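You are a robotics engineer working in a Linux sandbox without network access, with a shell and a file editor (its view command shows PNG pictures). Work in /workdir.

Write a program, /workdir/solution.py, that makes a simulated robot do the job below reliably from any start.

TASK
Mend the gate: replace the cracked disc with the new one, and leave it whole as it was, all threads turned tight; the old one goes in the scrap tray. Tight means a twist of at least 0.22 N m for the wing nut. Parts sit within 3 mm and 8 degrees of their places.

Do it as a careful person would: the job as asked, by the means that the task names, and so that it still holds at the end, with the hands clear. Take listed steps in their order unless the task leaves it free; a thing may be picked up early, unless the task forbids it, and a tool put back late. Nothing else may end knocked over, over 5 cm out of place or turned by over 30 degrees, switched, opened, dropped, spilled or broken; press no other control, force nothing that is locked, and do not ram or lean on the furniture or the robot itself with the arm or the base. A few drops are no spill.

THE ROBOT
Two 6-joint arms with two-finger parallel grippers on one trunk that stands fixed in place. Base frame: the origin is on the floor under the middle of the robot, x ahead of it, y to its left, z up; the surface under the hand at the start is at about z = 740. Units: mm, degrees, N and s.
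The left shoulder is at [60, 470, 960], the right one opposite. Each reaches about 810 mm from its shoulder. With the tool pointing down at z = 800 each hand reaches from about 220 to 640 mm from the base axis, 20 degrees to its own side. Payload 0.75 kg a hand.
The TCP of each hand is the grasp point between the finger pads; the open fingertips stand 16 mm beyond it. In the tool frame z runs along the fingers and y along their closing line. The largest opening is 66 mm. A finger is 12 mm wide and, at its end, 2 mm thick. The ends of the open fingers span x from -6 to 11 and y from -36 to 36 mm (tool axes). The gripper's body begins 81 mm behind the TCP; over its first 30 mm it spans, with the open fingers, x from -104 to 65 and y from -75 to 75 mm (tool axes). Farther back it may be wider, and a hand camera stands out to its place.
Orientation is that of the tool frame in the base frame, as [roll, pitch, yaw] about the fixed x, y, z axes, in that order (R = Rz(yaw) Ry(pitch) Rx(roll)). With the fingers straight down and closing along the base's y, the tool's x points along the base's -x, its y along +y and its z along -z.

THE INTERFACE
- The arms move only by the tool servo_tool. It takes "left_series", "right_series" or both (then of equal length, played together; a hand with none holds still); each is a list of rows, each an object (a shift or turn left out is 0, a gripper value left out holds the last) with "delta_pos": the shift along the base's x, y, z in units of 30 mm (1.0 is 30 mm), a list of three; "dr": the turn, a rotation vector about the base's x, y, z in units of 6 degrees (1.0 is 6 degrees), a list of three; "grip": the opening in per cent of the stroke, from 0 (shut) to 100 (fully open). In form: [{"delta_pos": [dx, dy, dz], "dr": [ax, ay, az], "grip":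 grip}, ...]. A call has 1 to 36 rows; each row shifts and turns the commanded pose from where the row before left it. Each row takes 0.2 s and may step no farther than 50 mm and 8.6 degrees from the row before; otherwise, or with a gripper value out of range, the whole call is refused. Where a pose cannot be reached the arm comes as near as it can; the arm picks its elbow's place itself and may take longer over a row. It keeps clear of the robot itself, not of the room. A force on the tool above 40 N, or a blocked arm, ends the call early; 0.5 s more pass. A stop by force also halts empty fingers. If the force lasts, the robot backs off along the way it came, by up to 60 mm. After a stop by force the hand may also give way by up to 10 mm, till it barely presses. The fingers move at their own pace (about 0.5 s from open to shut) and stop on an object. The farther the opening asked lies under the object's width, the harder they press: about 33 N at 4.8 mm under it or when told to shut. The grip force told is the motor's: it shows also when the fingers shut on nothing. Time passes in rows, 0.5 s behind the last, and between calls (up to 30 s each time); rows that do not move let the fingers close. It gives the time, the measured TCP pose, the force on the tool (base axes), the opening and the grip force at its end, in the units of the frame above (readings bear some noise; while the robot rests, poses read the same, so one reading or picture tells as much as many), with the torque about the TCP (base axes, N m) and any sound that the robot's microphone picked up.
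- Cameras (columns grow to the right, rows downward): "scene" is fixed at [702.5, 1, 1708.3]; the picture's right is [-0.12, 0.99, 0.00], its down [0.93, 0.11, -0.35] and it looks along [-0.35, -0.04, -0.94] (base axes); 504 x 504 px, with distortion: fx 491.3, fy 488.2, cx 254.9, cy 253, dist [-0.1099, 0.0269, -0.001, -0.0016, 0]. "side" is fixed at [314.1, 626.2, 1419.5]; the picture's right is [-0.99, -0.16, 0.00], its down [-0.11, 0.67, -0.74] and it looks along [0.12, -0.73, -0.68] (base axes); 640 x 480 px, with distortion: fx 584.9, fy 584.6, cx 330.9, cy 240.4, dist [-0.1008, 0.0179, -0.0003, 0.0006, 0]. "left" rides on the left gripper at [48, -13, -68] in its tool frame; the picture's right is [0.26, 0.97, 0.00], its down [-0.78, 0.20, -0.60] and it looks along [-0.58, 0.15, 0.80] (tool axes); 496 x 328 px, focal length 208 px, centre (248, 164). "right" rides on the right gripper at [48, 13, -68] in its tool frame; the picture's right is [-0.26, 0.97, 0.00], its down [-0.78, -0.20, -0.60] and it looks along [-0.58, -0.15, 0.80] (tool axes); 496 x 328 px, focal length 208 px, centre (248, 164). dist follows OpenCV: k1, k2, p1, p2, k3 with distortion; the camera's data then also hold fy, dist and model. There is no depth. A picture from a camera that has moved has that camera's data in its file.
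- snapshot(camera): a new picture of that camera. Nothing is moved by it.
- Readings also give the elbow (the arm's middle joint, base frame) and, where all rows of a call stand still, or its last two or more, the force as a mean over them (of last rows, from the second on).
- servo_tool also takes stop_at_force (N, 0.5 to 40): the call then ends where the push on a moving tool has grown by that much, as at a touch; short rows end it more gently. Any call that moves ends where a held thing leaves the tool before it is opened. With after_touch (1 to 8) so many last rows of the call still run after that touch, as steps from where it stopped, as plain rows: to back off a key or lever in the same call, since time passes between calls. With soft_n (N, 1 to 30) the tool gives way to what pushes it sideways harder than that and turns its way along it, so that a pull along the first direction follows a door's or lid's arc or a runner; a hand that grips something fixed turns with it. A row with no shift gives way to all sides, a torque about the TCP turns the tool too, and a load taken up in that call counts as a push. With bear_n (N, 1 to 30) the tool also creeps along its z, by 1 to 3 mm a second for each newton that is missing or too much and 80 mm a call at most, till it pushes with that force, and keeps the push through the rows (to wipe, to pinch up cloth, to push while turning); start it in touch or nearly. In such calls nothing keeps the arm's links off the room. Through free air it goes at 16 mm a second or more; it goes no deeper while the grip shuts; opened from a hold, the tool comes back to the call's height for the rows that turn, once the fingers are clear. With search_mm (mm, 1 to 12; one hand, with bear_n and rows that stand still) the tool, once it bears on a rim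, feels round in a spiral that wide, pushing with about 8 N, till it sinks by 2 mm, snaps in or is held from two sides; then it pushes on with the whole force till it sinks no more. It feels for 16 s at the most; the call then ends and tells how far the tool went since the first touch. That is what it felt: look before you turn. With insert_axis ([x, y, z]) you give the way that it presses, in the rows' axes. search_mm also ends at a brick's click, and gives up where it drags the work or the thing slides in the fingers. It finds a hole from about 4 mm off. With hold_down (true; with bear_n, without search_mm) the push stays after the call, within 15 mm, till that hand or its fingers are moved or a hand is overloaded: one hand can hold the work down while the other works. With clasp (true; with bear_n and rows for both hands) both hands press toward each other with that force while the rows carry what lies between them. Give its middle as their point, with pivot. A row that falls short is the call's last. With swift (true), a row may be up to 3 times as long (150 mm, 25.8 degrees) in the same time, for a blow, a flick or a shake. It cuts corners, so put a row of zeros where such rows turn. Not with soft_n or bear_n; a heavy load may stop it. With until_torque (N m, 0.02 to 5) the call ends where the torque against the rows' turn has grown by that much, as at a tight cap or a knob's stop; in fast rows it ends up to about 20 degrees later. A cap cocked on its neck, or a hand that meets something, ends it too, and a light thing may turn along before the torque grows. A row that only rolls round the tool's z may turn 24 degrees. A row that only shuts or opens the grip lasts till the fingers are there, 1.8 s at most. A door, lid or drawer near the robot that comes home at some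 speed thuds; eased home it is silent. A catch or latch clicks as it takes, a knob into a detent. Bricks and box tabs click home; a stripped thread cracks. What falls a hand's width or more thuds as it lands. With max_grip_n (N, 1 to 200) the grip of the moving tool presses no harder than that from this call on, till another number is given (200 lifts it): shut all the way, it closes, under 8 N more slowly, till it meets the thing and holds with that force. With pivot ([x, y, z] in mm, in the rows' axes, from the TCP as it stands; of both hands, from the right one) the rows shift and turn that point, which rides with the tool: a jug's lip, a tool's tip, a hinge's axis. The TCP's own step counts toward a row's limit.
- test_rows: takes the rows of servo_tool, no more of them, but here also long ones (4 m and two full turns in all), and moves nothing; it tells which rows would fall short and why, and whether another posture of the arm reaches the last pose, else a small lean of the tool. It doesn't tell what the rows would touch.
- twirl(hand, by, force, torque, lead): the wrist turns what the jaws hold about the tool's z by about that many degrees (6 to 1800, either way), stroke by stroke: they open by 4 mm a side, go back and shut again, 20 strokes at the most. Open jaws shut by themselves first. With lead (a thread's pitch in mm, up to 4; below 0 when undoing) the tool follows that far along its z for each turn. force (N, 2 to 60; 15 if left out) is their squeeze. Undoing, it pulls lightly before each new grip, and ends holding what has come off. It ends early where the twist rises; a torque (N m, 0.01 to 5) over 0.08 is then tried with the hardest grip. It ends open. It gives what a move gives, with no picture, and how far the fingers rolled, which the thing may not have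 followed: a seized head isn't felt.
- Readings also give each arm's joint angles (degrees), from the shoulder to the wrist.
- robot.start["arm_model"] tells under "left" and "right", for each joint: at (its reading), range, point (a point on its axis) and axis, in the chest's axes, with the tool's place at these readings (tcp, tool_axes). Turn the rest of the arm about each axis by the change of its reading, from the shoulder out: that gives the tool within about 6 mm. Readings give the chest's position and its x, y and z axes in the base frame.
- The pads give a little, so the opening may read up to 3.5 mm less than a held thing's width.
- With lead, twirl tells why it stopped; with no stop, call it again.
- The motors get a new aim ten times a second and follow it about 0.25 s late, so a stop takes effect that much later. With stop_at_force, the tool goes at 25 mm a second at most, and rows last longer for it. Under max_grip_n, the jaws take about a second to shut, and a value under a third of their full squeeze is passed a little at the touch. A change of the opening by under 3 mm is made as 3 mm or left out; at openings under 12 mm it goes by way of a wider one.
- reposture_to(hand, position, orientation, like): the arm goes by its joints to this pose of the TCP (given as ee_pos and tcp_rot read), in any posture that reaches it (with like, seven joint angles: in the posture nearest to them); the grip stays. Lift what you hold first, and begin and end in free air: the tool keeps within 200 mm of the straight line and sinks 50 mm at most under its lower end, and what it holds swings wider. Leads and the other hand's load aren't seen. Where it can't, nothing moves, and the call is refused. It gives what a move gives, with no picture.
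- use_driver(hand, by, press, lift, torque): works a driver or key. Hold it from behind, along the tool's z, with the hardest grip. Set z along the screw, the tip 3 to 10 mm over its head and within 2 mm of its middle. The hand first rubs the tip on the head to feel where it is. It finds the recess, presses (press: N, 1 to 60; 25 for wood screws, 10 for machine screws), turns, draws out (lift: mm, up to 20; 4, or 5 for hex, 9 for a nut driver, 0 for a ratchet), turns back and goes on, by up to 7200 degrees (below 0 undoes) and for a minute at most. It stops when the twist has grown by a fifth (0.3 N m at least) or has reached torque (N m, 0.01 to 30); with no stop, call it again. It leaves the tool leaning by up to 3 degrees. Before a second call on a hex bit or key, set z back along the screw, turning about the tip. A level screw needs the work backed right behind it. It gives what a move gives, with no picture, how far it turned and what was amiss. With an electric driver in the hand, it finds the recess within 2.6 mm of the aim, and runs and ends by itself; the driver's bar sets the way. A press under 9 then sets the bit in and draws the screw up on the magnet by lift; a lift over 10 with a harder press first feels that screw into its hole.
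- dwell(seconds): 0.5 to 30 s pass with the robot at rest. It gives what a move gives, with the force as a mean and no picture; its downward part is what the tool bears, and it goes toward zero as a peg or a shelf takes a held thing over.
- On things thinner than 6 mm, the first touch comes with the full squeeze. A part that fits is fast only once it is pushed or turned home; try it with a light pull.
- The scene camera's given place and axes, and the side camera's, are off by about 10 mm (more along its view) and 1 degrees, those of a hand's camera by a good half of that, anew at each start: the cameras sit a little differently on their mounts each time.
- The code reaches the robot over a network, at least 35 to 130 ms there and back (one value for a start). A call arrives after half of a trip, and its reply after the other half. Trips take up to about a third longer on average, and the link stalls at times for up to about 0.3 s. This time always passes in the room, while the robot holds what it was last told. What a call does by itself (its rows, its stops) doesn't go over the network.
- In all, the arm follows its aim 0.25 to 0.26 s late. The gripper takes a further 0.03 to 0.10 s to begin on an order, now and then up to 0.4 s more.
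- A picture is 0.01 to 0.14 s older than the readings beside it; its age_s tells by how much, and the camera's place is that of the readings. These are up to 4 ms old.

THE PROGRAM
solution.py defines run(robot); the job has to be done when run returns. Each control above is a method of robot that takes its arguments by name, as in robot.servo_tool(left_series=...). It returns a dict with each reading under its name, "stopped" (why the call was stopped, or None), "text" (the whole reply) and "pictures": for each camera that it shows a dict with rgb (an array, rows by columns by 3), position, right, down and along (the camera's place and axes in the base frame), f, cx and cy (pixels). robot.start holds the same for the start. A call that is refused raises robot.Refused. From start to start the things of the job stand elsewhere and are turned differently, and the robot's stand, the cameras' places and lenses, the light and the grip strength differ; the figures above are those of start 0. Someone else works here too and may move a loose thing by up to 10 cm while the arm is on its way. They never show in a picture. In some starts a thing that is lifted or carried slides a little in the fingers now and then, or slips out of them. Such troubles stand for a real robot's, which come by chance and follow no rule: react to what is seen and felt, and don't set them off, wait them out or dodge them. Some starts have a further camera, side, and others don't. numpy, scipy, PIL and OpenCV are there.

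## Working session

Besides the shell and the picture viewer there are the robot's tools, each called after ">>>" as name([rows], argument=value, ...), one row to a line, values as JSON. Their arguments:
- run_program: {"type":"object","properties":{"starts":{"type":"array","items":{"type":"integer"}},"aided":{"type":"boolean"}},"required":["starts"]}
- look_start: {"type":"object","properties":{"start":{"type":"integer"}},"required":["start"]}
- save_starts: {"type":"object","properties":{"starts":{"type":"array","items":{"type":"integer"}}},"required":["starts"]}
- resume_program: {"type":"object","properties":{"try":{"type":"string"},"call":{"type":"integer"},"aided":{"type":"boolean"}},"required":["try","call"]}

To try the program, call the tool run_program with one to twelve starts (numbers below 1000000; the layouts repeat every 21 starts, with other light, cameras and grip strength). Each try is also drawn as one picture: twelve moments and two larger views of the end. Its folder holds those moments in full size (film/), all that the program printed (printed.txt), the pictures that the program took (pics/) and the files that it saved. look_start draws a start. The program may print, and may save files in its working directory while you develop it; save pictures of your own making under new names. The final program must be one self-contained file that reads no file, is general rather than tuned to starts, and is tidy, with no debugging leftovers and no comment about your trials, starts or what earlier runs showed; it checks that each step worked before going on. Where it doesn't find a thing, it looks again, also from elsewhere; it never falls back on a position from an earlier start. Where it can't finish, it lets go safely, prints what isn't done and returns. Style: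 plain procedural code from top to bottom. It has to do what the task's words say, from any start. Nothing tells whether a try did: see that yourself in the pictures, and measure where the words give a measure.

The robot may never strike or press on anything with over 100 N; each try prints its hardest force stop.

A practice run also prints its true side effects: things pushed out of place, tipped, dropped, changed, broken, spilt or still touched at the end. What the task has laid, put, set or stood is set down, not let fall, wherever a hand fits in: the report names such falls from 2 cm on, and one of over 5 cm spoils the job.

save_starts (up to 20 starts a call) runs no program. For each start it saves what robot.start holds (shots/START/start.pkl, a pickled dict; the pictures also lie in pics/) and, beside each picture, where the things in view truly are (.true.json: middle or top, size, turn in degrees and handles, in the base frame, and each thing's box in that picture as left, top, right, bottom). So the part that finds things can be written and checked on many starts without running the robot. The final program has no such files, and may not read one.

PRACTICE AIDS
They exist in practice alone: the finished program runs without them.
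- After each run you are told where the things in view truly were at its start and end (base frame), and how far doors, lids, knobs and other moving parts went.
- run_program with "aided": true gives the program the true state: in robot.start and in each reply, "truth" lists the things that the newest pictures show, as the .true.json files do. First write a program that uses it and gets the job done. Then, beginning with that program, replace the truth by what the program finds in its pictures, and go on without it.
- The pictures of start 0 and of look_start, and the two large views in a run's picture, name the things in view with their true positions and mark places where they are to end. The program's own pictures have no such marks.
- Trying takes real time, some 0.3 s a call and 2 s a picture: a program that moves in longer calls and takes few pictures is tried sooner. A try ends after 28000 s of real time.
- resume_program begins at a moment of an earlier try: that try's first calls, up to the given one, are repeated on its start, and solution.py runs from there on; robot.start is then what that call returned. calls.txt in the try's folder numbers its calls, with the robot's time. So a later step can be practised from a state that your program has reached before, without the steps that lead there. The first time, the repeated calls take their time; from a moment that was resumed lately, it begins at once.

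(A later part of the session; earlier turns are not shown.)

```bash
cd /workdir; cat src/20_vision.py
```

```text
# ---------------------------------------------------------------- pictures

def told_camera(picture):
    axes = np.c_[picture["right"], picture["down"], picture["along"]]
    return frame(Rotation.from_matrix(axes).as_matrix(), picture["position"])


def project(picture, pose, points):
    """Pixels of points given in a frame whose pose in the camera is known."""
    seen = carry(pose, points)
    x, y = np.moveaxis(seen[..., :2] / np.maximum(seen[..., 2:], 1.0), -1, 0)
    if picture.get("dist") is not None:
        k1, k2, p1, p2, k3 = picture["dist"]
        r2 = np.minimum(x * x + y * y, 1.5)
        gain = 1 + k1 * r2 + k2 * r2 ** 2 + k3 * r2 ** 3
        x, y = (x * gain + 2 * p1 * x * y + p2 * (r2 + 2 * x * x),
                y * gain + p1 * (r2 + 2 * y * y) + 2 * p2 * x * y)
    return np.stack([picture["f"] * x + picture["cx"], picture.get("fy", picture["f"]) * y + picture["cy"]], -1)


def sample(image, pixels):
    pixels = pixels.astype(np.float32)
    return cv2.remap(image, pixels[..., 0], pixels[..., 1], cv2.INTER_LINEAR)


def soften(image, sigma=0.6):
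    return cv2.GaussianBlur(image.astype(np.float32), (0, 0), sigma)


def clear_view(arm, picture, gap):
    """1 where a hand's picture shows the room, 0 on the fingers and at the border."""
    hidden = np.zeros(picture["rgb"].shape[:2], np.uint8)
    finger = FINGER + [0, gap / 2, 0]
    for side in (1, -1):
        cv2.fillPoly(hidden, [np.int32(np.round(project(picture, inv(arm.mount), finger * [1, side, 1])))], 1)
    hidden[[0, -1]] = hidden[:, [0, -1]] = 1
    return 1.0 - cv2.dilate(hidden, np.ones((5, 5))).astype(np.float32)


# An outline is an array of rows: a point on an edge, then the edge's direction.
# Seen from the camera, the brighter side lies to the left of that direction.

def polygon(corners, z=0.0, spacing=3.3):
    rows = []
    for a, b in zip(np.array(corners, float), np.roll(corners, -1, 0)):
        length = np.linalg.norm(b - a)
        count = max(1, round((length - 2) / spacing))
        for run in 1 + (length - 2) * (np.arange(count) + 0.5) / count:
            rows.append([*(a + (b - a) * run / length), z, *((b - a) / length), 0])
    return np.array(rows)


def circle(x, y, z, radius, count, sense=1):
    angles = np.arange(count) * 2 * np.pi / count
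    cos, sin, one = np.cos(angles), np.sin(angles), np.ones(count)
    return np.c_[x + radius * cos, y + radius * sin, z * one, -sense * sin, sense * cos, 0 * one]


def panel_outline():
    side = [(-46, -95)]
    for middle in 81 + (2 * np.arange(10) - 9) * 254 / 21:
        side += [(middle - 6.15, -95), (middle - 6.15, -100), (middle + 6.15, -100), (middle + 6.15, -95)]
    side.append((208, -95))
    corners = list(side)
    for y in (-68, 68):
        corners += [(208, y - 6.5), (212, y - 6.5), (212, y + 6.5), (208, y + 6.5)]
    corners += [(x, -y) for x, y in side[::-1]]
    for y in np.arange(3, -4, -1) * 380 / 15:
        corners += [(-46, y + 6.28), (-41, y + 6.28), (-41, y - 6.28), (-46, y - 6.28)]
    slots = [polygon([(190.6, y - 6.3), (190.6, y + 6.3), (195.4, y + 6.3), (195.4, y - 6.3)])
             for y in range(-72, 73, 24)]
    return np.vstack([polygon(corners)] + slots)


def finger_outline(gap):
    rows = []
    for side in (-1, 1):
        mirror, out = np.array([1, side, 1]), np.array([0, gap / 2, 0])
        for point, way, runs, sense in (((8.26, 2.03, 16), (0.202, 0.43, -1), np.linspace(2, 26, 16), -1),
                                        ((6.1, -0.14, 16), (-1, 0, 0), np.linspace(1.5, 6, 6), 1),
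                                        ((-1.41, -0.16, 16), (-0.364, 0.1, -1), np.linspace(3, 40, 16), 1)):
            way = np.array(way) * mirror
            rows += [np.r_[(point + out) * mirror + run * way, -sense * side * way] for run in runs]
    return np.array(rows)


def edge_normals(picture, pose, outline):
    """Pixels of an outline and the unit normals there, pointing to the brighter side."""
    pixels = project(picture, pose, outline[:, :3])
    along = project(picture, pose, outline[:, :3] + 0.05 * outline[:, 3:]) - pixels
    normals = np.c_[along[:, 1], -along[:, 0]]
    return pixels, normals / (np.linalg.norm(normals, axis=1)[:, None] + 1e-12)


def hunt_edges(picture, image, clear, pose, outline, slide, sway, steep):
    """Search widely about a guessed pose for the one where the outline lies on the picture's edges.

    slide is how far the thing may be off along its x, y and z and about its z, sway how far the camera's aim."""
    random = np.random.default_rng(0)
    best = pose[None]
    for blur, scale, count in ((5, 1, 6000), (3, 0.4, 3000), (2, 0.15, 2000), (1.2, 0.06, 1500)):
        smooth = soften(image, blur) * blur / 8
        slope = np.dstack([cv2.Sobel(smooth, -1, 1, 0) * clear, cv2.Sobel(smooth, -1, 0, 1) * clear])
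        steps = random.normal(size=(count, 7)) * scale * np.r_[slide, sway, sway, sway]
        steps[:len(best)] = 0
        poses = (frames(rot(steps[:, 4:]), np.zeros((count, 3))) @ best[np.arange(count) % len(best)]
                 @ frames(rot(steps[:, 3:4] * [0, 0, 1]), steps[:, :3]))
        pixels = project(picture, np.eye(4), carry_all(poses, outline[:, :3]))
        rise = (sample(slope, pixels) * edge_normals(picture, best[0], outline)[1]).sum(2)
        best = poses[np.argsort(-np.tanh(rise / steep).sum(1))[:20]]
    return best[0]


def fit_edges(picture, image, clear, pose, outline, spread, reaches=(4, 3, 2, 2, 2), least=6.0):
    """Refine a pose on the edges nearby; spread is how far each of its six parts may be off.

    Gives the pose, the number of edge points that agree and the number in view."""
    image, total = soften(image), np.zeros(7)
    prior = np.diag((0.3 / np.r_[spread, 0.5]) ** 2)
    rows = np.arange(len(outline))
    for reach in reaches:
        pixels, normals = edge_normals(picture, pose, outline)
        runs = np.arange(-reach - 1, reach + 1.01, 0.5)
        profile = sample(image, pixels[:, None] + runs[:, None] * normals[:, None])
        rise = profile[:, 2:] - profile[:, :-2]
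        peak = 1 + rise[:, 1:-1].argmax(1)
        before, top, after = (rise[rows, peak + k] for k in (-1, 0, 1))
        found = runs[peak + 1] + 0.5 * np.clip(0.5 * (before - after) / np.minimum(before - 2 * top + after, -1e-6), -1, 1)
        shown = sample(clear, pixels[None])[0] > 0.99
        good = shown & (top > least) & (top >= before) & (top >= after)
        slopes = [((project(picture, pose @ nudge(1e-3 * part), outline[:, :3]) - pixels) * normals).sum(1) / 1e-3
                  for part in np.eye(6)]
        jacobian = np.column_stack(slopes + [np.ones(len(outline))])
        found, step = found - total[6], np.zeros(7)
        for width in (1, 1, 0.25, 0.25, 0.25, 0.25):
            weights = good / (1 + ((found - jacobian @ step) / (reach * width)) ** 2) ** 2
            step = np.linalg.solve(jacobian.T * weights @ jacobian + prior, jacobian.T * weights @ found - prior @ total)
        pose, total = pose @ nudge(step), total + step
    return pose, int((good & (np.abs(found - jacobian @ step) < 0.6)).sum()), int(shown.sum())


def find_mount(arm, picture):
    """Where the hand's camera truly sits, from the outline of the fingers in its picture."""
    side = 1 if arm.hand == "left" else -1
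    right, along = np.array([0.2555 * side, 0.9668, 0]), np.array([-0.5768, 0.1526 * side, 0.8025])
    drawn = frame(Rotation.from_matrix(np.c_[right, np.cross(along, right), along]).as_matrix(),
                  (47.6, -12.6 * side, -67.9))
    grey = picture["rgb"].mean(2)
    outline, clear = finger_outline(arm.gap), np.ones(grey.shape, np.float32)
    pose = hunt_edges(picture, np.log(np.clip(grey, 15, 90)), clear, inv(drawn), outline, (4.5, 4.5, 4.5, 0), 0.5, 0.33)
    pose[:3, :3] = inv(drawn)[:3, :3]
    pose = hunt_edges(picture, np.log(np.clip(grey, 15, 90)), clear, pose, outline, (1.5, 1.5, 1.5, 0), 0.0, 0.33)
    pose, agreed, shown = fit_edges(picture, np.minimum(grey, 130), clear, pose, outline, [5, 5, 5, 0.4, 0.4, 0.4],
                                    (3, 2, 2, 2, 2), 4.0)
    return inv(pose), agreed


def look(arm):
    """A new picture of the hand's camera."""
    picture = dict(S.robot.snapshot(camera=arm.hand)["pictures"][arm.hand])
    picture["clear"] = clear_view(arm, picture, arm.gap)
    return picture


def camera(arm):
    return tool(arm) @ arm.mount


def shift_panel(state):
    """Take on a new state; what lies on the panel goes with it."""
    stood = panel()
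    S.state = state
    for part in S.parts:
        if part.pose[2, 3] > PANEL_Z - 6:
            part.pose = panel() @ inv(stood) @ part.pose


def update_state(arm, seen, slide):
    """Kalman step on the joints' bend and the panel's place, given the tool's pose in the panel's frame."""
    S.doubt += np.diag(np.r_[np.full(12, 0.07), (0.5 + slide) * np.array([1, 1, 0.4])] ** 2)
    state = S.state
    for _ in range(3):
        board = flat(*state[12:14], PANEL_Z, state[14])
        pose, jacobian = forward(arm, arm.angles + state[arm.span])
        slopes = np.zeros((6, 15))
        slopes[:, arm.span] = jacobian
        slopes[:2, 12:14] = -np.eye(2)
        slopes[:, 14] = -np.r_[np.radians(np.cross([0, 0, 1], pose[:3, 3] - board[:3, 3])), 0, 0, 1]
        gain = S.doubt @ slopes.T @ np.linalg.inv(slopes @ S.doubt @ slopes.T + 0.1 ** 2 * np.eye(6))
        state = S.state + gain @ (offset(pose, board @ seen) + slopes @ (state - S.state))
    S.doubt = S.doubt - gain @ slopes @ S.doubt
    shift_panel(state)


def sight_panel(arm, picture, slides=(0, 5)):
    """Measure the panel in a hand's picture, searching as widely as slides tell, and bring the state up to date."""
    red, clear, guess = picture["rgb"][..., 0], picture["clear"], inv(camera(arm)) @ panel()
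    for slide in slides:
        pose = hunt_edges(picture, red, clear, guess, PANEL[::2], (slide, slide, 4, slide / 4), 2.0, 15.0) if slide else guess
        pose, agreed, shown = fit_edges(picture, red, clear, pose, PANEL, [10, 10, 10, 5, 5, 5])
        S.fit = slide, agreed, shown
        if agreed >= max(42, 0.75 * shown):
            update_state(arm, inv(arm.mount @ pose), slide)
            return True
    return False


PANEL = panel_outline()
```

```bash
cd /workdir; cat src/30_parts.py src/35_survey.py src/38_plan.py
```

```text
# ---------------------------------------------------------------- the loose parts in pictures

# A shape is an array of rows: a point on an edge, the edge's direction, the normals of the two
# faces that meet there, and 1 if the edge shows only where it is the outline of a round wall.

def tube(x, y, bottom, top, radius, count, hole=False):
    rows = []
    for angle in np.arange(count) * 360 / count:
        out, along, up = rot([0, 0, angle]).T
        place, wall = np.array([x, y, 0]) + radius * out, -out if hole else out
        rows.append([*(place + top * up), *along, *up, *wall, 0])
        if not hole:
            rows.append([*(place + bottom * up), *along, *wall, *wall, 0])
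            faces = [*rot([0, 0, 180 / count]) @ out, *rot([0, 0, -180 / count]) @ out]
            rows += [[*(place + z * up), *up, *faces, 1] for z in np.arange(bottom + 2, top - 1.5, 2)]
    return np.array(rows)


def prism(profile, thickness, spacing):
    """A plate that stands on the x axis; its profile runs anticlockwise in x and z."""
    corners, side = np.insert(np.array(profile, float), 1, 0, axis=1), np.array([0.0, 1.0, 0.0])
    ways = np.roll(corners, -1, 0) - corners
    lengths = np.linalg.norm(ways, axis=1)
    ways /= lengths[:, None]
    outs, rows = np.cross(side, ways), []
    for k, corner in enumerate(corners):
        for sense in (1, -1):
            rows += [[*(corner + run * ways[k] + sense * side * thickness / 2), *ways[k], *(sense * side), *outs[k], 0]
                     for run in np.arange(spacing, lengths[k] - spacing / 2, spacing)]
            rows += [[*(corner + sense * run * side), *side, *outs[k], *outs[k - 1], 0]
                     for run in np.arange(spacing / 2, thickness / 2, spacing)]
    return np.array(rows)


def disc_shape():
    vents = [tube(x, y, 0, 3, 1.5, 4, True) for x in (-6, 0, 6) for y in (18, 24, 30)]
    return np.vstack([tube(0, 0, 0, 3, 41, 72), tube(0, 0, 0, 3, 3.5, 12, True), tube(-24, 0, 0, 3, 12, 36, True),
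                      prism([(19, 3), (37, 3), (37, 18), (19, 18)], 11, 3)] + vents)


def spacer_shape():
    return np.vstack([tube(0, 0, 0, 16, 9, 32), tube(0, 0, 0, 16, 3.6, 16, True)])


def nut_shape():
    wing = prism([(6.8, 0.3), (14.6, 5.3), (18, 14.8), (16.3, 20), (11, 19.7), (6.6, 10.4)], 3.2, 1.5)
    wing = wing[wing[:, 0] > 7]
    return np.vstack([tube(0, 0, 0, 10.2, 7, 28), tube(0, 0, 0, 10.2, 3.25, 20, True),
                      wing, wing * ([-1, -1, 1] * 4 + [1])])


def tray_shape():
    return prism([(-65, 0), (65, 0), (65, 30), (-65, 30)], 130, 6)


def edge_field(picture):
    """How strongly and in which direction edges run at each pixel, as a vector of twice their angle."""
    if "field" not in picture:
        image = soften(16 * np.sqrt(picture["rgb"] + 4.0), 0.7)
        dx, dy = cv2.Scharr(image, -1, 1, 0) / 32, cv2.Scharr(image, -1, 0, 1) / 32
        xx, yy, xy = (dx * dx).mean(2), (dy * dy).mean(2), (dx * dy).mean(2)
        scale = soften(xx + yy, 2) + 2 * np.median(xx + yy) + 0.5
        picture["field"] = np.dstack([(xx - yy) / scale, 2 * xy / scale])
    return picture["field"]


def edge_support(picture, field, poses, shape):
    """For each pose in the camera: the support of each of the shape's edge points, and whether it shows."""
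    turns = poses[:, :3, :3].transpose(0, 2, 1)
    seen, ways = carry_all(poses, shape[:, :3]), shape[:, 3:6] @ turns
    eyes = -(turns @ poses[:, :3, 3:])[..., 0]
    first, second = (eyes @ shape[:, k:k + 3].T > (shape[:, :3] * shape[:, k:k + 3]).sum(1) for k in (6, 9))
    pixels = project(picture, np.eye(4), seen)
    u, v = (ways[..., k] * seen[..., 2] - ways[..., 2] * seen[..., k] for k in (0, 1))
    values = sample(field, pixels)
    support = (values[..., 0] * (v * v - u * u) - values[..., 1] * 2 * u * v) / (u * u + v * v + 1e-9)
    shows = (first | second) & ~(first & second & (shape[:, 12] > 0)) & (sample(picture["clear"], pixels) > 0.5)
    return support * shows, shows


def fit_shape(picture, pose, shape, reach, pivot=np.eye(4), count=2500):
    """Find a shape near a pose in the camera; reach is how far it may be shifted and turned in the pivot's frame.

    Gives the pose and the mean support of its edges."""
    random, reach = np.random.default_rng(0), np.array(reach, float)
    size, pixel = np.abs(shape[:, :3]).max(), pose[2, 3] / picture["f"]
    grain = np.r_[np.full(3, abs(pixel)), np.full(3, np.degrees(abs(pixel) / size))]
    steps = random.uniform(-1, 1, (2 * count, 6)) * reach
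    for blur, spread, keep in ((2.5, 2.5, 120), (1.5, 1.2, 40), (0.8, 0.6, 12), (0, 0.3, 6), (0, 0.15, 3), (0, 0, 1)):
        field = soften(edge_field(picture), blur) if blur else edge_field(picture)
        poses = frames(rot(steps[:, 3:] * [1, 1, 0]) @ rot(steps[:, 3:] * [0, 0, 1]), steps[:, :3])
        poses = pose @ pivot @ poses @ inv(pivot)
        support, shows = edge_support(picture, field, poses, shape[::2] if blur > 1 else shape)
        order = np.argsort(-support.sum(1))[:keep]
        steps = steps[order][np.arange(min(count, 150 * keep)) % keep]
        steps[keep:] += random.normal(size=steps[keep:].shape) * np.minimum(spread * grain, reach / 2)
        steps = np.clip(steps, -reach, reach)
    return poses[order[0]], support[order[0]].sum() / max(shows[order[0]].sum(), len(shape) / 3)


def make_thing(name, shape, period, pinch=(0, 0, 0), width=0.0, seat=0.0):
    """period is the turn after which it looks the same, pinch where the fingertips take it,
    width its width there, seat its height on the stud."""
    return SimpleNamespace(name=name, shape=shape, period=period, pinch=np.array(pinch, float), width=width, seat=seat,
                           radius=np.abs(shape[:, :2]).max(), top=shape[:, 2].max(), pose=None)


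def hide_held(arm, picture):
    """The picture with the held part masked out."""
    clear = picture["clear"].copy()
    if arm.part:
        pixels = project(picture, inv(arm.mount) @ arm.held, arm.part.shape[:, :3])
        cv2.fillConvexPoly(clear, cv2.convexHull(np.int32(pixels)), 0)
    return dict(picture, clear=clear)


def check_hold(arm, picture):
    """Measure how the part sits in the fingers. Only a clear tilt or slide is believed at once."""
    part, seen = arm.part, inv(arm.mount) @ arm.held
    pads, turn = inv(arm.held) @ frame(place=TIP + [2, 0, -4]), {0: 0, 180: 12, 360: 4}[part.period]
    pose, quality = fit_shape(picture, seen, part.shape, [2.5, 1.5, 2.5, 0, 3 * (part.radius > 30), turn], pads)
    slid, better = fit_shape(picture, seen, part.shape, [7, 1.5, 7, 2, 20, turn], pads)
    S.quality = quality, better
    if max(quality, better) < LEAST_QUALITY:
        return False
    change = offset(arm.held, arm.mount @ (slid if better > 1.12 * quality else pose))
    share = 1.0 if np.linalg.norm(change[:3]) > 1.5 or better > 1.12 * quality else 0.5
    arm.held = frame(rot(share * change[3:]) @ arm.held[:3, :3], arm.held[:3, 3] + share * change[:3])
    return True


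def watch(arm, slides=(0, 5)):
    """Take a picture; measure the held part and the panel in it."""
    picture = look(arm)
    if arm.part:
        check_hold(arm, dict(picture, clear=clear_view(arm, picture, arm.gap + 8)))
    picture = hide_held(arm, picture)
    picture["sighted"] = sight_panel(arm, picture, slides)
    return picture


def spot(arm, thing, picture, reach=4.0, turn=15.0, rise=1.5):
    """Measure a thing that lies about where it is thought to."""
    rise, tilt = (rise, 0) if picture["sighted"] else (rise + reach / 2, 2.5 * (thing.radius > 30))
    pose, quality = fit_shape(picture, inv(camera(arm)) @ thing.pose, thing.shape,
                              [reach, reach, rise, tilt, tilt, min(turn, thing.period / 2)])
    S.quality = quality
    if quality < LEAST_QUALITY:
        return False
    thing.pose = camera(arm) @ pose
    return True


LEAST_QUALITY = 0.7


# ---------------------------------------------------------------- the table from above

CELL = 4.0
MAP = np.dstack(np.meshgrid(np.arange(60, 900, CELL), np.arange(-700, 660, CELL), indexing="ij"))


def overhead(picture, height):
    """A fixed camera's picture as a map of the plane at this height."""
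    points = np.dstack([MAP, np.full(MAP.shape[:2], height)])
    return sample(soften(picture["rgb"], 0.8), project(picture, inv(told_camera(picture)), points))


def tints(image):
    """Red and blue against green."""
    logs = np.log(image + 8.0)
    return logs[..., 0] - logs[..., 1], logs[..., 2] - logs[..., 1]


def map_panel(picture, yaws):
    """The panel's frame from a fixed camera's picture, or None."""
    bright, view = overhead(picture, PANEL_Z)[..., 0], inv(told_camera(picture))
    cells = np.arange(-45, 46) * CELL
    matches = []
    for yaw in yaws:
        x, y = np.moveaxis(np.dstack(np.meshgrid(cells, cells, indexing="ij")) @ rot([0, 0, yaw])[:2, :2], -1, 0)
        pattern = ((np.abs(x) < 125) & (np.abs(y) < 98)) - 0.55 * (np.hypot(x + 81, y) < 41)
        _, score, _, (column, row) = cv2.minMaxLoc(cv2.matchTemplate(bright, soften(pattern), cv2.TM_CCOEFF_NORMED))
        matches.append((score, *MAP[row + 45, column + 45], yaw))
    best, most = None, 0.55 * len(PANEL)
    for _, x, y, yaw in sorted(matches, reverse=True)[:8]:
        pose, agreed, _ = fit_edges(picture, picture["rgb"][..., 0], np.ones(picture["rgb"].shape[:2], np.float32),
                                    view @ flat(x, y, PANEL_Z, yaw) @ flat(-81, 0, 0), PANEL,
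                                    [10, 10, 3, 0.1, 0.1, 5], (3, 3, 2, 2, 1.5, 1.5))
        if agreed > most:
            best, most = inv(view) @ pose, agreed
    return best


def map_thing(picture, thing, coloured, area):
    """A thing's pose from a fixed camera's picture, by its colour, its area and then its edges; or None."""
    count, _, stats, middles = cv2.connectedComponentsWithStats(
        cv2.morphologyEx(coloured.astype(np.uint8), cv2.MORPH_OPEN, np.ones((3, 3))))
    view, best, most = inv(told_camera(picture)), None, LEAST_QUALITY
    for k in range(1, count):
        if 0.6 < stats[k, cv2.CC_STAT_AREA] * CELL ** 2 / area < 1.5:
            x, y = MAP[0, 0] + CELL * middles[k][::-1]
            pose, quality = fit_shape(picture, view @ flat(x, y, TABLE_Z), thing.shape,
                                      [14, 14, 12, 0, 0, thing.period / 2])
            S.quality = quality
            if quality > most:
                pose = inv(view) @ pose
                best, most = flat(*pose[:2, 3], TABLE_Z, heading(pose)), quality
    return best


def map_bare(picture, board):
    """How far the bare table reaches round each place of the map."""
    image = overhead(picture, TABLE_Z + 8)
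    span = np.linalg.norm(MAP - carry(board, (81, 0, 0))[:2], axis=2)
    near, red = (span > 165) & (span < 200), tints(image)[0]
    bare = (soften(red, 1.0) < np.quantile(red[near], 0.3) + 0.12) & (image.max(2) > 15) & (image.max(2) < 235)
    return cv2.distanceTransform(bare.astype(np.uint8), cv2.DIST_L2, 5) * CELL


def survey(wanted):
    """Put both arms aside and find the panel and the wanted things with a fixed camera."""
    for arm in S.arms:
        retire(arm)
    for name in ("scene", "side", "scene"):
        if name not in S.robot.start["pictures"]:
            continue
        picture = dict(S.robot.snapshot(camera=name)["pictures"][name])
        picture["clear"] = np.ones(picture["rgb"].shape[:2], np.float32)
        board = map_panel(picture, np.arange(0, 360, 4))
        red, blue = tints(overhead(picture, TABLE_Z + 8))
        poses = [map_thing(picture, thing, (red > 0.35) & (blue > -0.35), 17500) if thing is S.tray else
                 map_thing(picture, thing, (red - blue > 0.7) & (blue < -0.35) & (red > 0.15), 4800) for thing in wanted]
        if board is None or any(pose is None for pose in poses):
            continue
        S.board, S.bare = flat(*board[:2, 3], PANEL_Z, heading(board)), map_bare(picture, board)
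        shift_panel(np.r_[S.state[:12], board[:2, 3], heading(board)])
        S.doubt[12:], S.doubt[:, 12:] = 0, 0
        S.doubt[12:, 12:] = np.diag([20.0, 20.0, 2.0]) ** 2
        S.skew, S.surveyed = np.eye(4), wanted
        for thing, pose in zip(wanted, poses):
            thing.pose = pose
        return
    raise Trouble("the fixed cameras do not show " + ", ".join(["the panel"] + [thing.name for thing in wanted]))


# ---------------------------------------------------------------- room and reach

def cells(points):
    """Row and column of points on the map."""
    index = np.clip(np.round((points[..., :2] - MAP[0, 0]) / CELL).astype(int), 0, np.array(MAP.shape[:2]) - 1)
    return index[..., 0], index[..., 1]


def beyond_panel(points):
    """How far points lie outside the panel's border; below 0 inside."""
    return (np.abs(carry(inv(panel()), points)[..., :2] - [81, 0]) - [127, 100]).max(-1)


def relief(without):
    """A map of the heights of the panel, its stud, the tray and all parts but one."""
    heights = np.where(beyond_panel(np.dstack([MAP, np.zeros(MAP.shape[:2])])) < 0, PANEL_Z, TABLE_Z)
    points = np.vstack([carry(panel(), [(0, 0, STUD_TOP)])]
                       + [carry(thing.pose, thing.shape[:, :3]) for thing in S.parts + [S.tray] if thing is not without])
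    np.maximum.at(heights, cells(points), points[:, 2])
    return cv2.dilate(heights, np.ones((3, 3)))


def hand_points(gap):
    """Points on the fingers, and a little below the gripper's body and its camera."""
    fingers = [(x, side * (gap / 2 + thick), 16 - 43 * run) for run in (0.1, 0.3, 0.6, 1.0) for side in (1, -1)
               for x in (-1.4 - 15.6 * run, 7 + 10 * run) for thick in (0, 2 + 18.5 * run)]
    body = [(x, y, -69) for x in np.linspace(-104, 65, 12) for y in np.linspace(-75, 75, 11)]
    return np.array(fingers + body + [(x, y, -50) for x in (36, 60) for y in (-26, 0, 26)])


def strain(arm, poses):
    """How awkward each of these tool poses is for the arm; infinite where it is out of reach."""
    reach = carry_all(poses, WRIST[None])[:, 0] - arm.shoulder
    length = np.linalg.norm(reach, axis=1)
    across = np.cross([0, 0, 1], reach) / np.linalg.norm(reach[:, :2], axis=1)[:, None]
    droop = np.degrees(np.arccos(np.minimum(length / 606, 1)))
    forearm = Rotation.from_rotvec(across * droop[:, None], degrees=True).apply(reach / length[:, None])
    x, y, z = np.einsum("nij,ni->jn", poses[:, :3, :3], forearm)
    pitch, spin = np.degrees(np.arccos(z)), np.degrees(np.abs(np.arctan2(y, -x)))
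    cost = np.maximum(length - 560, 0) / 20 + np.maximum(spin - 140, 0) / 25 + np.maximum(50 - pitch, 0) / 10
    return np.where((length > 220) & (length < 599) & (pitch > 30) & (spin < 164), cost, np.inf)


def effort(arm, poses, grasp, heights):
    """The cost of taking or leaving a part at each of these poses; infinite where the hand has no room."""
    tools = poses @ grasp.pose
    cost = strain(arm, tools) + np.abs(wrap(heading(tools) - heading(panel()) - 190)) / 150
    possible = np.isfinite(cost)
    points = carry_all(tools[possible], hand_points(grasp.width + 16))
    cost[possible] += np.where((points[..., 2] > heights[cells(points)]).all(1), 0, np.inf)
    return cost


def make_grasp(part, way, lean):
    """The tool in the part's frame: its camera side towards the heading way, leaning about the closing line."""
    pose = raised(upright(*part.pinch, way), 6 * np.sin(np.radians(abs(lean)))) @ frame(rot([0, lean, 0]))
    return SimpleNamespace(pose=pose @ frame(place=-TIP - [2, 0, 0]), width=18.0 if way % 180 else part.width,
                           lean=lean, cost=(lean / (14 if part.radius > 30 else 6)) ** 2 + {180: 0, 0: 1}.get(way, 3))


def free_places(part, heights):
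    """Poses on the panel or the bare table where the part can be put down, and the cost of each."""
    size = 2 * int((part.radius + 3) / CELL) + 1
    room = cv2.getStructuringElement(cv2.MORPH_ELLIPSE, (size, size))
    points = np.dstack([MAP, heights])
    outside, away = beyond_panel(points), np.linalg.norm(MAP - panel()[:2, 3], axis=2)
    bare = S.bare[cells(carry(inv(S.skew), points))]
    free = (cv2.dilate(heights, room) == heights) & (away < 260) & np.where(
        heights == PANEL_Z, outside < -12 - part.radius / 2, (heights == TABLE_Z) & (bare > part.radius + 20))
    crowding = cv2.distanceTransform((heights <= PANEL_Z).astype(np.uint8), cv2.DIST_L2, 5) * CELL - part.radius
    cost = away / 200 + 3.0 * (heights == TABLE_Z) + np.maximum(30 - crowding, 0) / 10
    if part.radius < 30:
        farthest = np.max([np.linalg.norm(MAP - arm.shoulder[:2], axis=2) for arm in S.arms], axis=0)
        cost += np.maximum(660 - farthest, 0) / 30 + 100 * (away < 45 + part.radius)
    chosen = np.zeros_like(free)
    chosen[::3, ::3] = free[::3, ::3]
    yaws = heading(part.pose) + np.arange(0, 360, 30)
    poses = frames(rot(np.tile(yaws, chosen.sum())[:, None] * [0, 0, 1]), np.repeat(points[chosen], len(yaws), 0))
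    return poses, np.repeat(cost[chosen], len(yaws))


def plan(part, goals, finals, direct):
    """Choose the part's next trip: to one of the goals, held by one of the final grasps, or to a place on the way."""
    heights = relief(part)
    places, costs = free_places(part, heights)
    onward = np.full(len(places), np.inf)
    for arm in S.arms:
        for grasp in finals:
            last = effort(arm, goals, grasp, heights).min() + grasp.cost
            onward = np.minimum(onward, costs + last + effort(arm, places, grasp, heights))
    places, onward = places[np.isfinite(onward)], onward[np.isfinite(onward)]
    lying = np.array([part.pose @ flat(0, 0, 0, turn) for turn in range(0, 360, part.period or 30)])
    trips = []
    for arm in S.arms:
        for grasp in part.grasps:
            first = effort(arm, lying, grasp, heights) + grasp.cost + 0.5 * (arm is not S.active)
            if not np.isfinite(first.min()):
                continue
            start = lying[first.argmin()]
            for ends, later, final in ((goals, np.zeros(len(goals)), True), (places, onward + 3, False)):
                if len(ends) and not (final and not (direct and any(grasp is other for other in finals))):
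                    swing = np.abs(wrap(heading(ends) - heading(start))) * (abs(grasp.lean) + 1) / 600
                    cost = first.min() + effort(arm, ends, grasp, heights) + later + swing
                    trips.append(SimpleNamespace(cost=cost.min(), arm=arm, grasp=grasp, start=start,
                                                 end=ends[cost.argmin()], final=final))
    best = min(trips, key=lambda trip: trip.cost, default=None)
    if best is None or not np.isfinite(best.cost):
        raise Trouble("no arm can take the " + part.name + " where it has to go")
    return best


def travel(arm, goal, gap=None):
    """Take the hand, with what it holds, straight to a pose above the work, rising over whatever is in the way."""
    heights = np.maximum(cv2.dilate(relief(arm.part), np.ones((7, 7))), PANEL_Z + 7)
    points = hand_points(max(arm.gap, gap or 0))
    if arm.part:
        points = np.vstack([points, carry(arm.held, arm.part.shape[::2, :3])])
    for _ in range(2):
        first, final = joints(arm), posture(arm, goal)
        start, end = carry(tool(arm), TIP), carry(goal, TIP)
        count = int(max(np.linalg.norm(end - start) / (14 if arm.part else 24), np.abs(final - first).max() / 7)) + 1
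        shares = np.arange(count + 1)[:, None] / count
        postures = first + shares * (final - first)
        poses = np.array([forward(arm, angles)[0] for angles in postures])
        poses[:, :3, 3] += start + shares * (end - start) - carry_all(poses, TIP[None])[:, 0]
        swept = carry_all(poses, points)
        rises = np.maximum((heights[cells(swept)] + 11 - swept[..., 2]).max(1), 0)
        rises = (rises - 6.0 * count * np.abs(shares - shares.T)).max(1)
        if rises[0] < 5:
            break
        lift(arm, rises[0])
    postures = [solve(arm, raised(*step[:2]), step[2]) for step in zip(poses, rises, postures)]
    drive(arm, postures[1:] + postures[-1:], gap)
    relax(arm)


def viewpoint(arm, target, height, turn=0.0):
    """A pose from which the hand's camera shows a place from about this height; turn is the wrist's roll."""
    yaw = home(arm, frame(place=target)) + turn
    pose = upright(*target[:2], target[2] + height + TIP[2], yaw) @ frame(place=(0.35 * height - 10, 0, 0))
    out = pose[:2, 3] - arm.shoulder[:2]
    reach = np.sqrt(585 ** 2 - (carry(pose, WRIST) - arm.shoulder)[2] ** 2)
    pose[:2, 3] = arm.shoulder[:2] + out * min(1, reach / np.linalg.norm(out))
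    return pose


def retire(arm):
    """Put an arm aside, clear of the table and of the fixed cameras' view."""
    if tool(arm)[2, 3] < 880:
        travel(arm, viewpoint(arm, np.r_[tool(arm)[:2, 3], PANEL_Z], 125,
                              wrap(heading(tool(arm)) - home(arm, tool(arm))) / 2))
    rest = upright(330, 480 * arm.side, 1000, 180)
    if np.linalg.norm(tool(arm)[:3, 3] - rest[:3, 3]) > 60:
        swing_to(arm, rest)
    if S.active is arm:
        S.active = None
```

```bash
cd /workdir; cat src/40_steps.py src/50_job.py src/x_common.py src/x12.py
```

```text
# ---------------------------------------------------------------- finding things again

def find_panel(arm):
    """Measure the panel from above and then from near by, and set the survey's map right by it."""
    for turn in (0, -50, 50, None, 0, -50):
        if turn is None:
            survey([])
            continue
        go = swing_to if tool(arm)[2, 3] > 950 else travel
        go(arm, viewpoint(arm, carry(panel(), (81, 0, 0)), 140, turn))
        S.active = arm
        if not watch(arm, (20, 20, 45))["sighted"]:
            continue
        travel(arm, viewpoint(arm, carry(panel(), (70, 0, 0)), 80, -70), None if arm.part else 30)
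        if watch(arm, (0, 5, 15))["sighted"]:
            break
    else:
        raise Trouble("the hand's camera does not show the panel")
    if S.board is not None:
        S.skew, S.board = panel() @ inv(S.board), None
        for thing in S.surveyed:
            thing.pose = S.skew @ thing.pose


def call(arm):
    """Let this arm work while the other stays aside."""
    if S.active is not arm:
        if S.active:
            retire(S.active)
        find_panel(arm)


def scan(arm, thing, picture):
    """The best fit of a thing anywhere within 12 cm of its last place, apart from the other things."""
    best, most, step = None, LEAST_QUALITY + 0.1, max(thing.radius * 0.8, 24)
    others = [other for other in S.parts if other is not thing and other is not arm.part]
    for shift in np.mgrid[-120:121:step, -120:121:step, :1].reshape(3, -1).T:
        place = thing.pose[:3, 3] + shift
        place[2] = PANEL_Z if beyond_panel(place) < 0 else TABLE_Z
        seen = inv(camera(arm)) @ flat(*place, heading(thing.pose))
        if seen[2, 3] < 30 or np.any(np.abs(project(picture, seen, (0, 0, 0)) - [248, 164]) > [260, 176]):
            continue
        pose, quality = fit_shape(picture, seen, thing.shape, [0.6 * step, 0.6 * step, 4, 0, 0, thing.period / 2], count=1200)
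        pose = camera(arm) @ pose
        if quality > most and all(np.linalg.norm((pose - other.pose)[:2, 3]) > 12 for other in others):
            best, most = pose, quality
    S.quality = most
    return best


def search(arm, thing):
    """Look for a thing that is not where it was, from several sides and then with the fixed cameras."""
    for height, turn in ((70, -60), (110, 0), (110, -120), (110, 110), (150, 50)):
        travel(arm, viewpoint(arm, thing.pose[:3, 3], height, turn))
        pose = scan(arm, thing, watch(arm, (0, 5, 20, 45)))
        if pose is not None:
            thing.pose = pose
            return
    if thing not in (S.tray, S.new_disc):
        raise Trouble("the " + thing.name + " is not to be found")
    survey([thing])
    call(arm)


def watch_panel(arm):
    """Measure the panel from where the hand is; if it has gone, find it and give None."""
    picture = watch(arm, (0, 5, 12))
    if picture["sighted"]:
        return picture
    find_panel(arm)
    return None


# ---------------------------------------------------------------- handling a part

def carried(arm):
    return tool(arm) @ arm.held


def on_stud(part):
    return np.hypot(*on_panel(part.pose)[:2, 3]) < 6


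def lift(arm, height):
    """Raise the tool straight up by at least so much."""
    goal = raised(tool(arm), height + 1.5)
    for attempt in range(5):
        glide(arm, goal, pace=4.0 if arm.part else 6.0, insist=2.0 if attempt else 1.0)
        if tool(arm)[2, 3] > goal[2, 3] - 4:
            return
    raise Trouble("the hand does not rise")


def take(arm, part, grasp):
    """Go down on a part and close the fingers on it; False if that did not work."""
    for height, within in ((part.top - part.pinch[2] + 8, 2.0), (0, 1.0), (0, 1.0), (0, 1.0)):
        settle(arm, raised(part.pose @ grasp.pose, height), within=within, level=4.0 if height else 1.5)
        if not spot(arm, part, watch(arm)) and height:
            return False
        if np.abs(carry(part.pose @ grasp.pose, TIP) - carry(tool(arm), TIP)).max() < 1.7:
            break
    grip(arm, 0)
    if not grasp.width - 5 < arm.gap < grasp.width + 1.5:
        grip(arm, grasp.width + 16)
        return False
    arm.part, arm.width, arm.held = part, grasp.width, inv(tool(arm)) @ part.pose
    arm.held[1, 3] -= carry(arm.held, part.pinch)[1]
    return True


def release(arm):
    arm.part.pose, arm.part = carried(arm), None
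    grip(arm, arm.width + 16)


def draw_off(arm):
    """Draw the held part up off the stud; if the panel comes along, put it back and give False."""
    watch(arm)
    for _ in range(8):
        before, angles = on_panel(carried(arm)), arm.angles
        if before[2, 3] > STUD_TOP + 3:
            return True
        rise = 7.0 if before[2, 3] < arm.part.seat + 7 else 11.0
        goal = panel() @ flat(0, 0, before[2, 3] + rise, heading(before)) @ inv(arm.held)
        settle(arm, goal, arm.held[:3, 3], within=3.0, level=3.0, tries=4)
        watch(arm)
        if on_panel(carried(arm))[2, 3] < before[2, 3] + 2:
            drive(arm, [joints(arm) + (angles - arm.angles) * share for share in (0.25, 0.5, 0.75, 1, 1)])
            break
    release(arm)
    return False


def set_down(arm, pose):
    """Lower the held part onto its place and let go."""
    settle(arm, raised(pose, 9) @ inv(arm.held), arm.held[:3, 3], within=3.0, level=4.0)
    watch(arm)
    idle = S.reply[arm.hand + "_wrist_force"][2]
    for attempt in range(4):
        glide(arm, raised(pose, -2.5) @ inv(arm.held), arm.held[:3, 3], insist=2.0 if attempt else 1.0)
        if carried(arm)[2, 3] < pose[2, 3] + 1.2 or S.reply[arm.hand + "_wrist_force"][2] > idle + 6:
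            break
    part = arm.part
    release(arm)
    part.pose = flat(*part.pose[:2, 3], pose[2, 3], heading(part.pose))


def thread_on(arm, yaw):
    """Bring the held part's hole over the stud, slide it down to its seat and let go."""
    def aim(place, height):
        return panel() @ flat(*place, height, yaw) @ inv(arm.held), arm.held[:3, 3]

    def where():
        return on_panel(carried(arm))[:3, 3]

    part, drift = arm.part, np.zeros(2)
    for _ in range(10):
        for _ in range(6):
            if where()[2] > STUD_TOP + 25 or np.hypot(*where()[:2]) > 10:
                travel(arm, aim((0, 0), STUD_TOP + 12)[0])
            else:
                settle(arm, *aim(-drift, STUD_TOP + 4.5), within=0.5, level=1.6)
            if watch_panel(arm) and np.linalg.norm(where()[:2] + drift) < 0.8 and where()[2] < STUD_TOP + 7.5:
                break
        start = where()[:2]
        glide(arm, *aim(start, STUD_TOP - 4), pace=2.5, tilt=4.0)
        watch(arm)
        drift = np.clip(0.4 * drift + 0.6 * (where()[:2] - start), -2.5, 2.5)
        for push in range(4):
            if where()[2] > STUD_TOP - 2:
                glide(arm, *aim(-0.3 * where()[:2], STUD_TOP - 4 - push), pace=1.5, tilt=4.0, insist=1.0 + push / 3)
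                watch(arm)
        if where()[2] <= STUD_TOP - 2 and np.hypot(*where()[:2]) < 3:
            break
        lift(arm, max(STUD_TOP + 4 - where()[2], 3))
    else:
        raise Trouble("the " + part.name + " does not go onto the stud")
    for _ in range(7):
        if where()[2] < part.seat + 1.5:
            break
        glide(arm, *aim((0, 0), max(where()[2] - 10, part.seat - 1.5)), pace=3.0, insist=1.5)
        watch(arm)
    release(arm)
    part.pose = panel() @ flat(0, 0, part.seat, heading(on_panel(part.pose)))


def make_trip(part, goals, finals, direct, deliver):
    """Plan and make one trip with a part. deliver puts it at its goal. Gives whether it was set down as planned."""
    trip = plan(part, goals, finals, direct)
    if trip.arm is not S.active:
        call(trip.arm)
        return False
    arm, part.pose, end = trip.arm, trip.start, on_panel(trip.end)
    travel(arm, raised(part.pose @ trip.grasp.pose, part.top + 28), trip.grasp.width + 16)
    picture = watch(arm)
    expected = part.pose
    if not spot(arm, part, picture, 14, 20):
        search(arm, part)
        return False
    if np.linalg.norm((part.pose - expected)[:2, 3]) > 8 or not take(arm, part, trip.grasp):
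        return False
    try:
        if on_stud(part) and not draw_off(arm):
            return False
        if trip.final:
            deliver(arm, trip.end)
        else:
            travel(arm, raised(panel() @ end, 20) @ inv(arm.held))
            watch(arm)
            set_down(arm, panel() @ end)
    except Slipped:
        part.pose, arm.part = carried(arm), None
        lift(arm, 25)
        grip(arm, 30)
        search(arm, part)
        return False
    lift(arm, part.top + 6)
    if not spot(arm, part, watch(arm), 6, 20, 2.5):
        search(arm, part)
    return True


# ---------------------------------------------------------------- the wing nut's thread

def wrist_roll(arm):
    return wrap(heading(tool(arm)) - home(arm, panel()))


def twist(arm):
    return S.reply[arm.hand + "_ft_torque"][2]


def over_stud(arm, height, turn):
    return upright(*carry(panel(), (0, 0, height)), home(arm, panel()) + turn) @ frame(place=-TIP)


def grip_nut(arm, sense):
    """Look at the nut and take it by its hub, wound back for a stroke: sense is 1 to undo it, -1 to do it up."""
    nut = S.nut
    for _ in range(6):
        if np.hypot(*carry(on_panel(tool(arm)), TIP)[:2]) > 6 or arm.gap < 40:
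            travel(arm, over_stud(arm, 56, -90), 46)
        else:
            lift(arm, max(on_panel(nut.pose)[2, 3] + 8 - carry(on_panel(tool(arm)), TIP)[2], 3))
            roll(arm, -90 - wrist_roll(arm))
        picture = watch_panel(arm)
        if picture is None or not (spot(arm, nut, picture, 2, 35, 2) or spot(arm, nut, picture, 2, 90, 5)):
            continue
        height = np.clip(on_panel(nut.pose)[2, 3] + 0.5, 19, nut.seat)
        nut.pose = panel() @ flat(0, 0, height, heading(on_panel(nut.pose)))
        turn = wrap(heading(nut.pose) - home(arm, panel()) + 82 * sense, 180) - 70 * sense
        if carry(on_panel(tool(arm)), TIP)[2] > height + 20:
            settle(arm, over_stud(arm, height + 22, -90), within=1.5, level=4.0)
            watch(arm)
        roll(arm, turn - wrist_roll(arm))
        settle(arm, over_stud(arm, height + 3.3, turn), within=1.5)
        grip(arm, 0)
        if 10 < arm.gap < 15:
            return
        grip(arm, 46)
    raise Trouble("the fingers get no hold on the wing nut")


def leave_nut(arm, sense):
    relax(arm)
    grip(arm, 46)
    S.nut.pose = panel() @ flat(0, 0, on_panel(S.nut.pose)[2, 3] + 0.5 * sense, heading(on_panel(tool(arm))) - 20 * sense)


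def undo_nut(arm, strokes):
    """Turn the nut anticlockwise by so many half turns, bearing on it so that the panel stays put."""
    for stroke in range(strokes):
        grip_nut(arm, 1)
        low = on_panel(S.nut.pose)[2, 3] < 21 and stroke < 2
        press(arm, 9 if low else 3)
        if low:
            roll(arm, 60, 8)
        roll(arm, 90 - wrist_roll(arm))
        leave_nut(arm, 1)


def do_up_nut(arm):
    """Run the nut down and tighten it; gives the twist that it has reached."""
    running, firm = [], 0
    for _ in range(26):
        grip_nut(arm, -1)
        near, last = on_panel(S.nut.pose)[2, 3] < 20.5, 0.0
        press(arm, 10 if firm else 5 if near else 3)
        while wrist_roll(arm) > (-150 if firm else -82):
            roll(arm, -8 if firm else -15 if near else -30, 16)
            load = twist(arm) - (np.median(running) if len(running) > 4 else 0.1)
            if firm and (min(load, last) > TIGHT or firm > 9):
                leave_nut(arm, -1)
                return min(load, last)
            if not firm and load > 0.15 and on_panel(S.nut.pose)[2, 3] < 22:
                press(arm, 10)
                firm = 1
            elif firm:
                firm += 1
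            else:
                running.append(twist(arm))
            last = load
        leave_nut(arm, -1)
    raise Trouble("the wing nut does not tighten")


TIGHT = 0.33


# ---------------------------------------------------------------- the job

def worker():
    """The arm that reaches the stud best."""
    return min(S.arms, key=lambda arm: np.linalg.norm(arm.shoulder[:2] - panel()[:2, 3]))


def seat_goals(part):
    return (panel() @ flat(0, 0, part.seat, 30 * (part is S.nut)))[None]


def put_aside(part):
    """Take a part off the stud and lay it down within reach."""
    for attempt in range(8):
        if not on_stud(part):
            return
        if part is S.nut and attempt % 2 == 0:
            call(worker())
            undo_nut(worker(), 2 if attempt else 14)
        make_trip(part, seat_goals(part), part.grasps[:1], False, None)
    if on_stud(part):
        raise Trouble("the " + part.name + " does not come off the stud")


def lay_in_tray(arm, end):
    for _ in range(4):
        end = flat(*S.tray.pose[:2, 3], TABLE_Z + 4, heading(end))
        travel(arm, raised(end, 45) @ inv(arm.held))
        if not spot(arm, S.tray, watch(arm), 16, 8):
            search(arm, S.tray)
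        elif np.linalg.norm((S.tray.pose - end)[:2, 3]) < 6:
            return set_down(arm, flat(*S.tray.pose[:2, 3], TABLE_Z + 4, heading(end)))
    raise Trouble("the tray is not to be found")


def scrap(part):
    """Lay a part in the tray."""
    for _ in range(12):
        if np.abs((inv(S.tray.pose) @ part.pose)[:2, 3]).max() < 23:
            return
        goals = np.array([flat(*S.tray.pose[:2, 3], TABLE_Z + 4, yaw) for yaw in range(0, 360, 15)])
        make_trip(part, goals, [grasp for grasp in part.grasps if abs(grasp.lean) < 30], True, lay_in_tray)
    raise Trouble("the " + part.name + " is not in the tray")


def put_on(part):
    """Put a part on the stud."""
    for _ in range(12):
        if on_stud(part):
            return
        make_trip(part, seat_goals(part), part.grasps[:1], True, lambda arm, end: thread_on(arm, heading(on_panel(end))))
    raise Trouble("the " + part.name + " is not on the stud")


def prepare(robot):
    """Set up the arms and the things, and find where they are."""
    S.robot, S.active, S.parts = robot, None, []
    S.arms = [make_arm(hand, robot.start) for hand in HANDS]
    S.state, S.doubt = np.zeros(15), np.diag(np.array([0.5, 0.5, 0.5, 2, 2, 3] * 2 + [1, 1, 1]) ** 2)
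    for arm in S.arms:
        arm.mount, agreed = find_mount(arm, robot.start["pictures"][arm.hand])
    S.nut = make_thing("wing nut", nut_shape(), 180, (0, 0, 2), 14, 25)
    S.spacer = make_thing("spacer", spacer_shape(), 0, (0, 0, 5), 18, 3)
    S.old_disc, S.new_disc = (make_thing(name, disc_shape(), 360, (28, 0, 6), 11) for name in ("cracked disc", "new disc"))
    S.tray = make_thing("scrap tray", tray_shape(), 90)
    survey([S.new_disc, S.tray])
    S.old_disc.pose, S.spacer.pose, S.nut.pose = (raised(panel(), height) for height in (0, 3, 19))
    S.parts = [S.nut, S.spacer, S.old_disc, S.new_disc]
    for part in S.parts:
        part.grasps = [make_grasp(part, way, lean) for way in ((180, 0, 90, 270) if part.period == 360 else (180,))
                       for lean in (0, 12, -12, 24, -24, 34, -34, 43, -43)]


def mend(robot):
    prepare(robot)
    put_aside(S.nut)
    put_aside(S.spacer)
    scrap(S.old_disc)
    put_on(S.new_disc)
    put_on(S.spacer)
    put_on(S.nut)
    call(worker())
    print("twist", do_up_nut(worker()))
    for arm in S.arms:
        retire(arm)


import pickle, functools, traceback
np.set_printoptions(precision=2,suppress=True,linewidth=200,sign=' ',floatmode='fixed')
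LOG=[]; TRACE=open('trace.txt','w'); S.T={}; NCALL=[0]
LINES=[]
def say(*a): print(*a,file=TRACE,flush=True); LINES.append(' '.join(map(str,a)))
def truths(r): return {t['name']:t for t in r.get('truth',[])}
def f1(v): return '['+' '.join('%.1f'%x for x in v)+']'
def pz(P): return f1(np.r_[P[:3,3],heading(P),np.degrees(np.arccos(min(1,abs(P[2,2]))))])
def extra(r):
    return ' '.join(l for l in r['text'].split('\n') if not l.startswith(('left_','right_','chest','time_s')) and 'allow' not in l and l.strip())[:200]
def tell(tag,arm):
    r=S.reply; h=arm.hand
    say('%4.0f #%d %-9s'%(r['time_s'],NCALL[0],tag),h[0],f1(carry(inv(panel())@tool(arm),TIP)),'tilt',f1(np.degrees(tool(arm)[:2,2])),'yaw %.0f'%heading(inv(panel())@tool(arm)),'gap',arm.gap,'Fz',r[h+'_wrist_force'][2],'Tz',r[h+'_ft_torque'][2],
        ('part '+pz(on_panel(carried(arm)))) if arm.part else '')
DEPTH=[0]
def traced(name):
    fn=globals()[name]
    @functools.wraps(fn)
    def w(arm,*a,**k):
        DEPTH[0]+=1
        try: out=fn(arm,*a,**k)
        finally: DEPTH[0]-=1
        if DEPTH[0]==0: tell(name+('!' if out is False else ''),arm)
        return out
    globals()[name]=w
for n in ('swing_to','travel','glide','settle','press','roll','grip','lift'): traced(n)
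def headed(name):
    fn=globals()[name]
    def w(*a,**k):
        say('==',name,*[getattr(x,'hand',None) or getattr(x,'name','') for x in a if isinstance(x,SimpleNamespace)])
        try: out=fn(*a,**k)
        except Slipped: say('==!! SLIP in',name); raise
        if out is False: say('==!',name,'False')
        return out
    globals()[name]=w
for n in ('survey','find_panel','search','take','draw_off','set_down','thread_on','make_trip','undo_nut','do_up_nut','lay_in_tray','put_aside','scrap','put_on'): headed(n)
_note=note
def note(r):
    if r.get('stopped') or extra(r): say('   >>> ',r.get('stopped'),'|',extra(r))
    return _note(r)
_plan=plan
def plan(part,*a):
    t=_plan(part,*a); say('   plan',t.arm.hand,'way %.0f lean %d cost %.1f'%(heading(t.grasp.pose),t.grasp.lean,t.cost),pz(on_panel(t.start)),'->',pz(on_panel(t.end)),t.final); return t
def look(arm):
    r=S.robot.snapshot(camera=arm.hand); picture=dict(r['pictures'][arm.hand]); picture["clear"]=clear_view(arm,picture,arm.gap)
    S.T=truths(r)
    LOG.append(dict(tag='',pic=dict(picture,clear=picture['clear'].astype(np.uint8),rgb=cv2.imencode('.png',picture['rgb'])[1]),cam=camera(arm),tool=tool(arm),panel=panel(),truth=S.T,hand=arm.hand,gap=arm.gap,mount=arm.mount,held=arm.held.copy() if arm.part else None,part=arm.part.name if arm.part else None,poses={t.name:t.pose for t in S.parts+[S.tray]}))
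    LOG[-1]['pic']['clear']=cv2.imencode('.png',LOG[-1]['pic']['clear'])[1]
    return picture
def tr(n):
    T=S.T
    if n not in T: return ''
    t=T[n]
    if 'nuc end panel' in T and n!='nuc end panel':
        p=T['nuc end panel']; c=carry(inv(flat(*p['centre'][:2],757,p['yaw'])@flat(-81,0,0)),[*t['centre'][:2],t['foot_top_z'][0]])
        return 'T %.0f %.0f %.0f y%d t%d'%(*c,wrap(t['yaw']-p['yaw']),t['tilt'])
    return 'TW %d %d %d y%d t%d'%(*t['centre'][:2],t['foot_top_z'][0],t['yaw'],t['tilt'])
_watch=watch
def watch(arm,*a):
    p=_watch(arm,*a); LOG[-1].update(cam=camera(arm),tool=tool(arm),panel=panel())
    say('       watch',len(LOG)-1,'+' if p['sighted'] else 'NO',S.fit,f1(np.r_[carry(panel(),(81,0,0))[:2],S.state[14]]),tr('nuc end panel'),*(('q%.2f/%.2f'%S.quality,'at',pz(on_panel(carried(arm))),tr(arm.part.name)) if arm.part else ()))
    return p
_spot=spot
def spot(arm,part,picture,*a,**k):
    ok=_spot(arm,part,picture,*a,**k); say('       spot',part.name,'q%.2f'%S.quality,'' if ok else 'FAIL',pz(on_panel(part.pose) if 'nuc end panel' in S.T else part.pose),tr(part.name)); return ok
_scan=scan
def scan(arm,thing,picture):
    P=_scan(arm,thing,picture); say('       scan',thing.name,'q%.2f'%S.quality,'None' if P is None else pz(on_panel(P) if 'nuc end panel' in S.T else P),tr(thing.name)); return P
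class Counting:
    def __init__(s,r): s.r=r; s.start=r.start; s.Refused=r.Refused
    def __getattr__(s,n):
        def f(**k):
            NCALL[0]+=1
            return getattr(s.r,n)(**k)
        return f
def run(robot):
    try: experiment(Counting(robot))
    except Exception as e: say(traceback.format_exc()); print('FAILED',repr(e),'t=%.0f'%S.reply['time_s'])
    finally:
        print(*['%s=%d'%(k.strip('= '),n) for k,n in ((k,sum(k in l for l in LINES)) for k in ('== make_trip','== search','SLIP','FAIL','== survey','== find_panel','>>>','take False','draw_off False')) if n])
        pickle.dump(LOG,open('log.pkl','wb'))
def experiment(robot):
    mend(robot)
```

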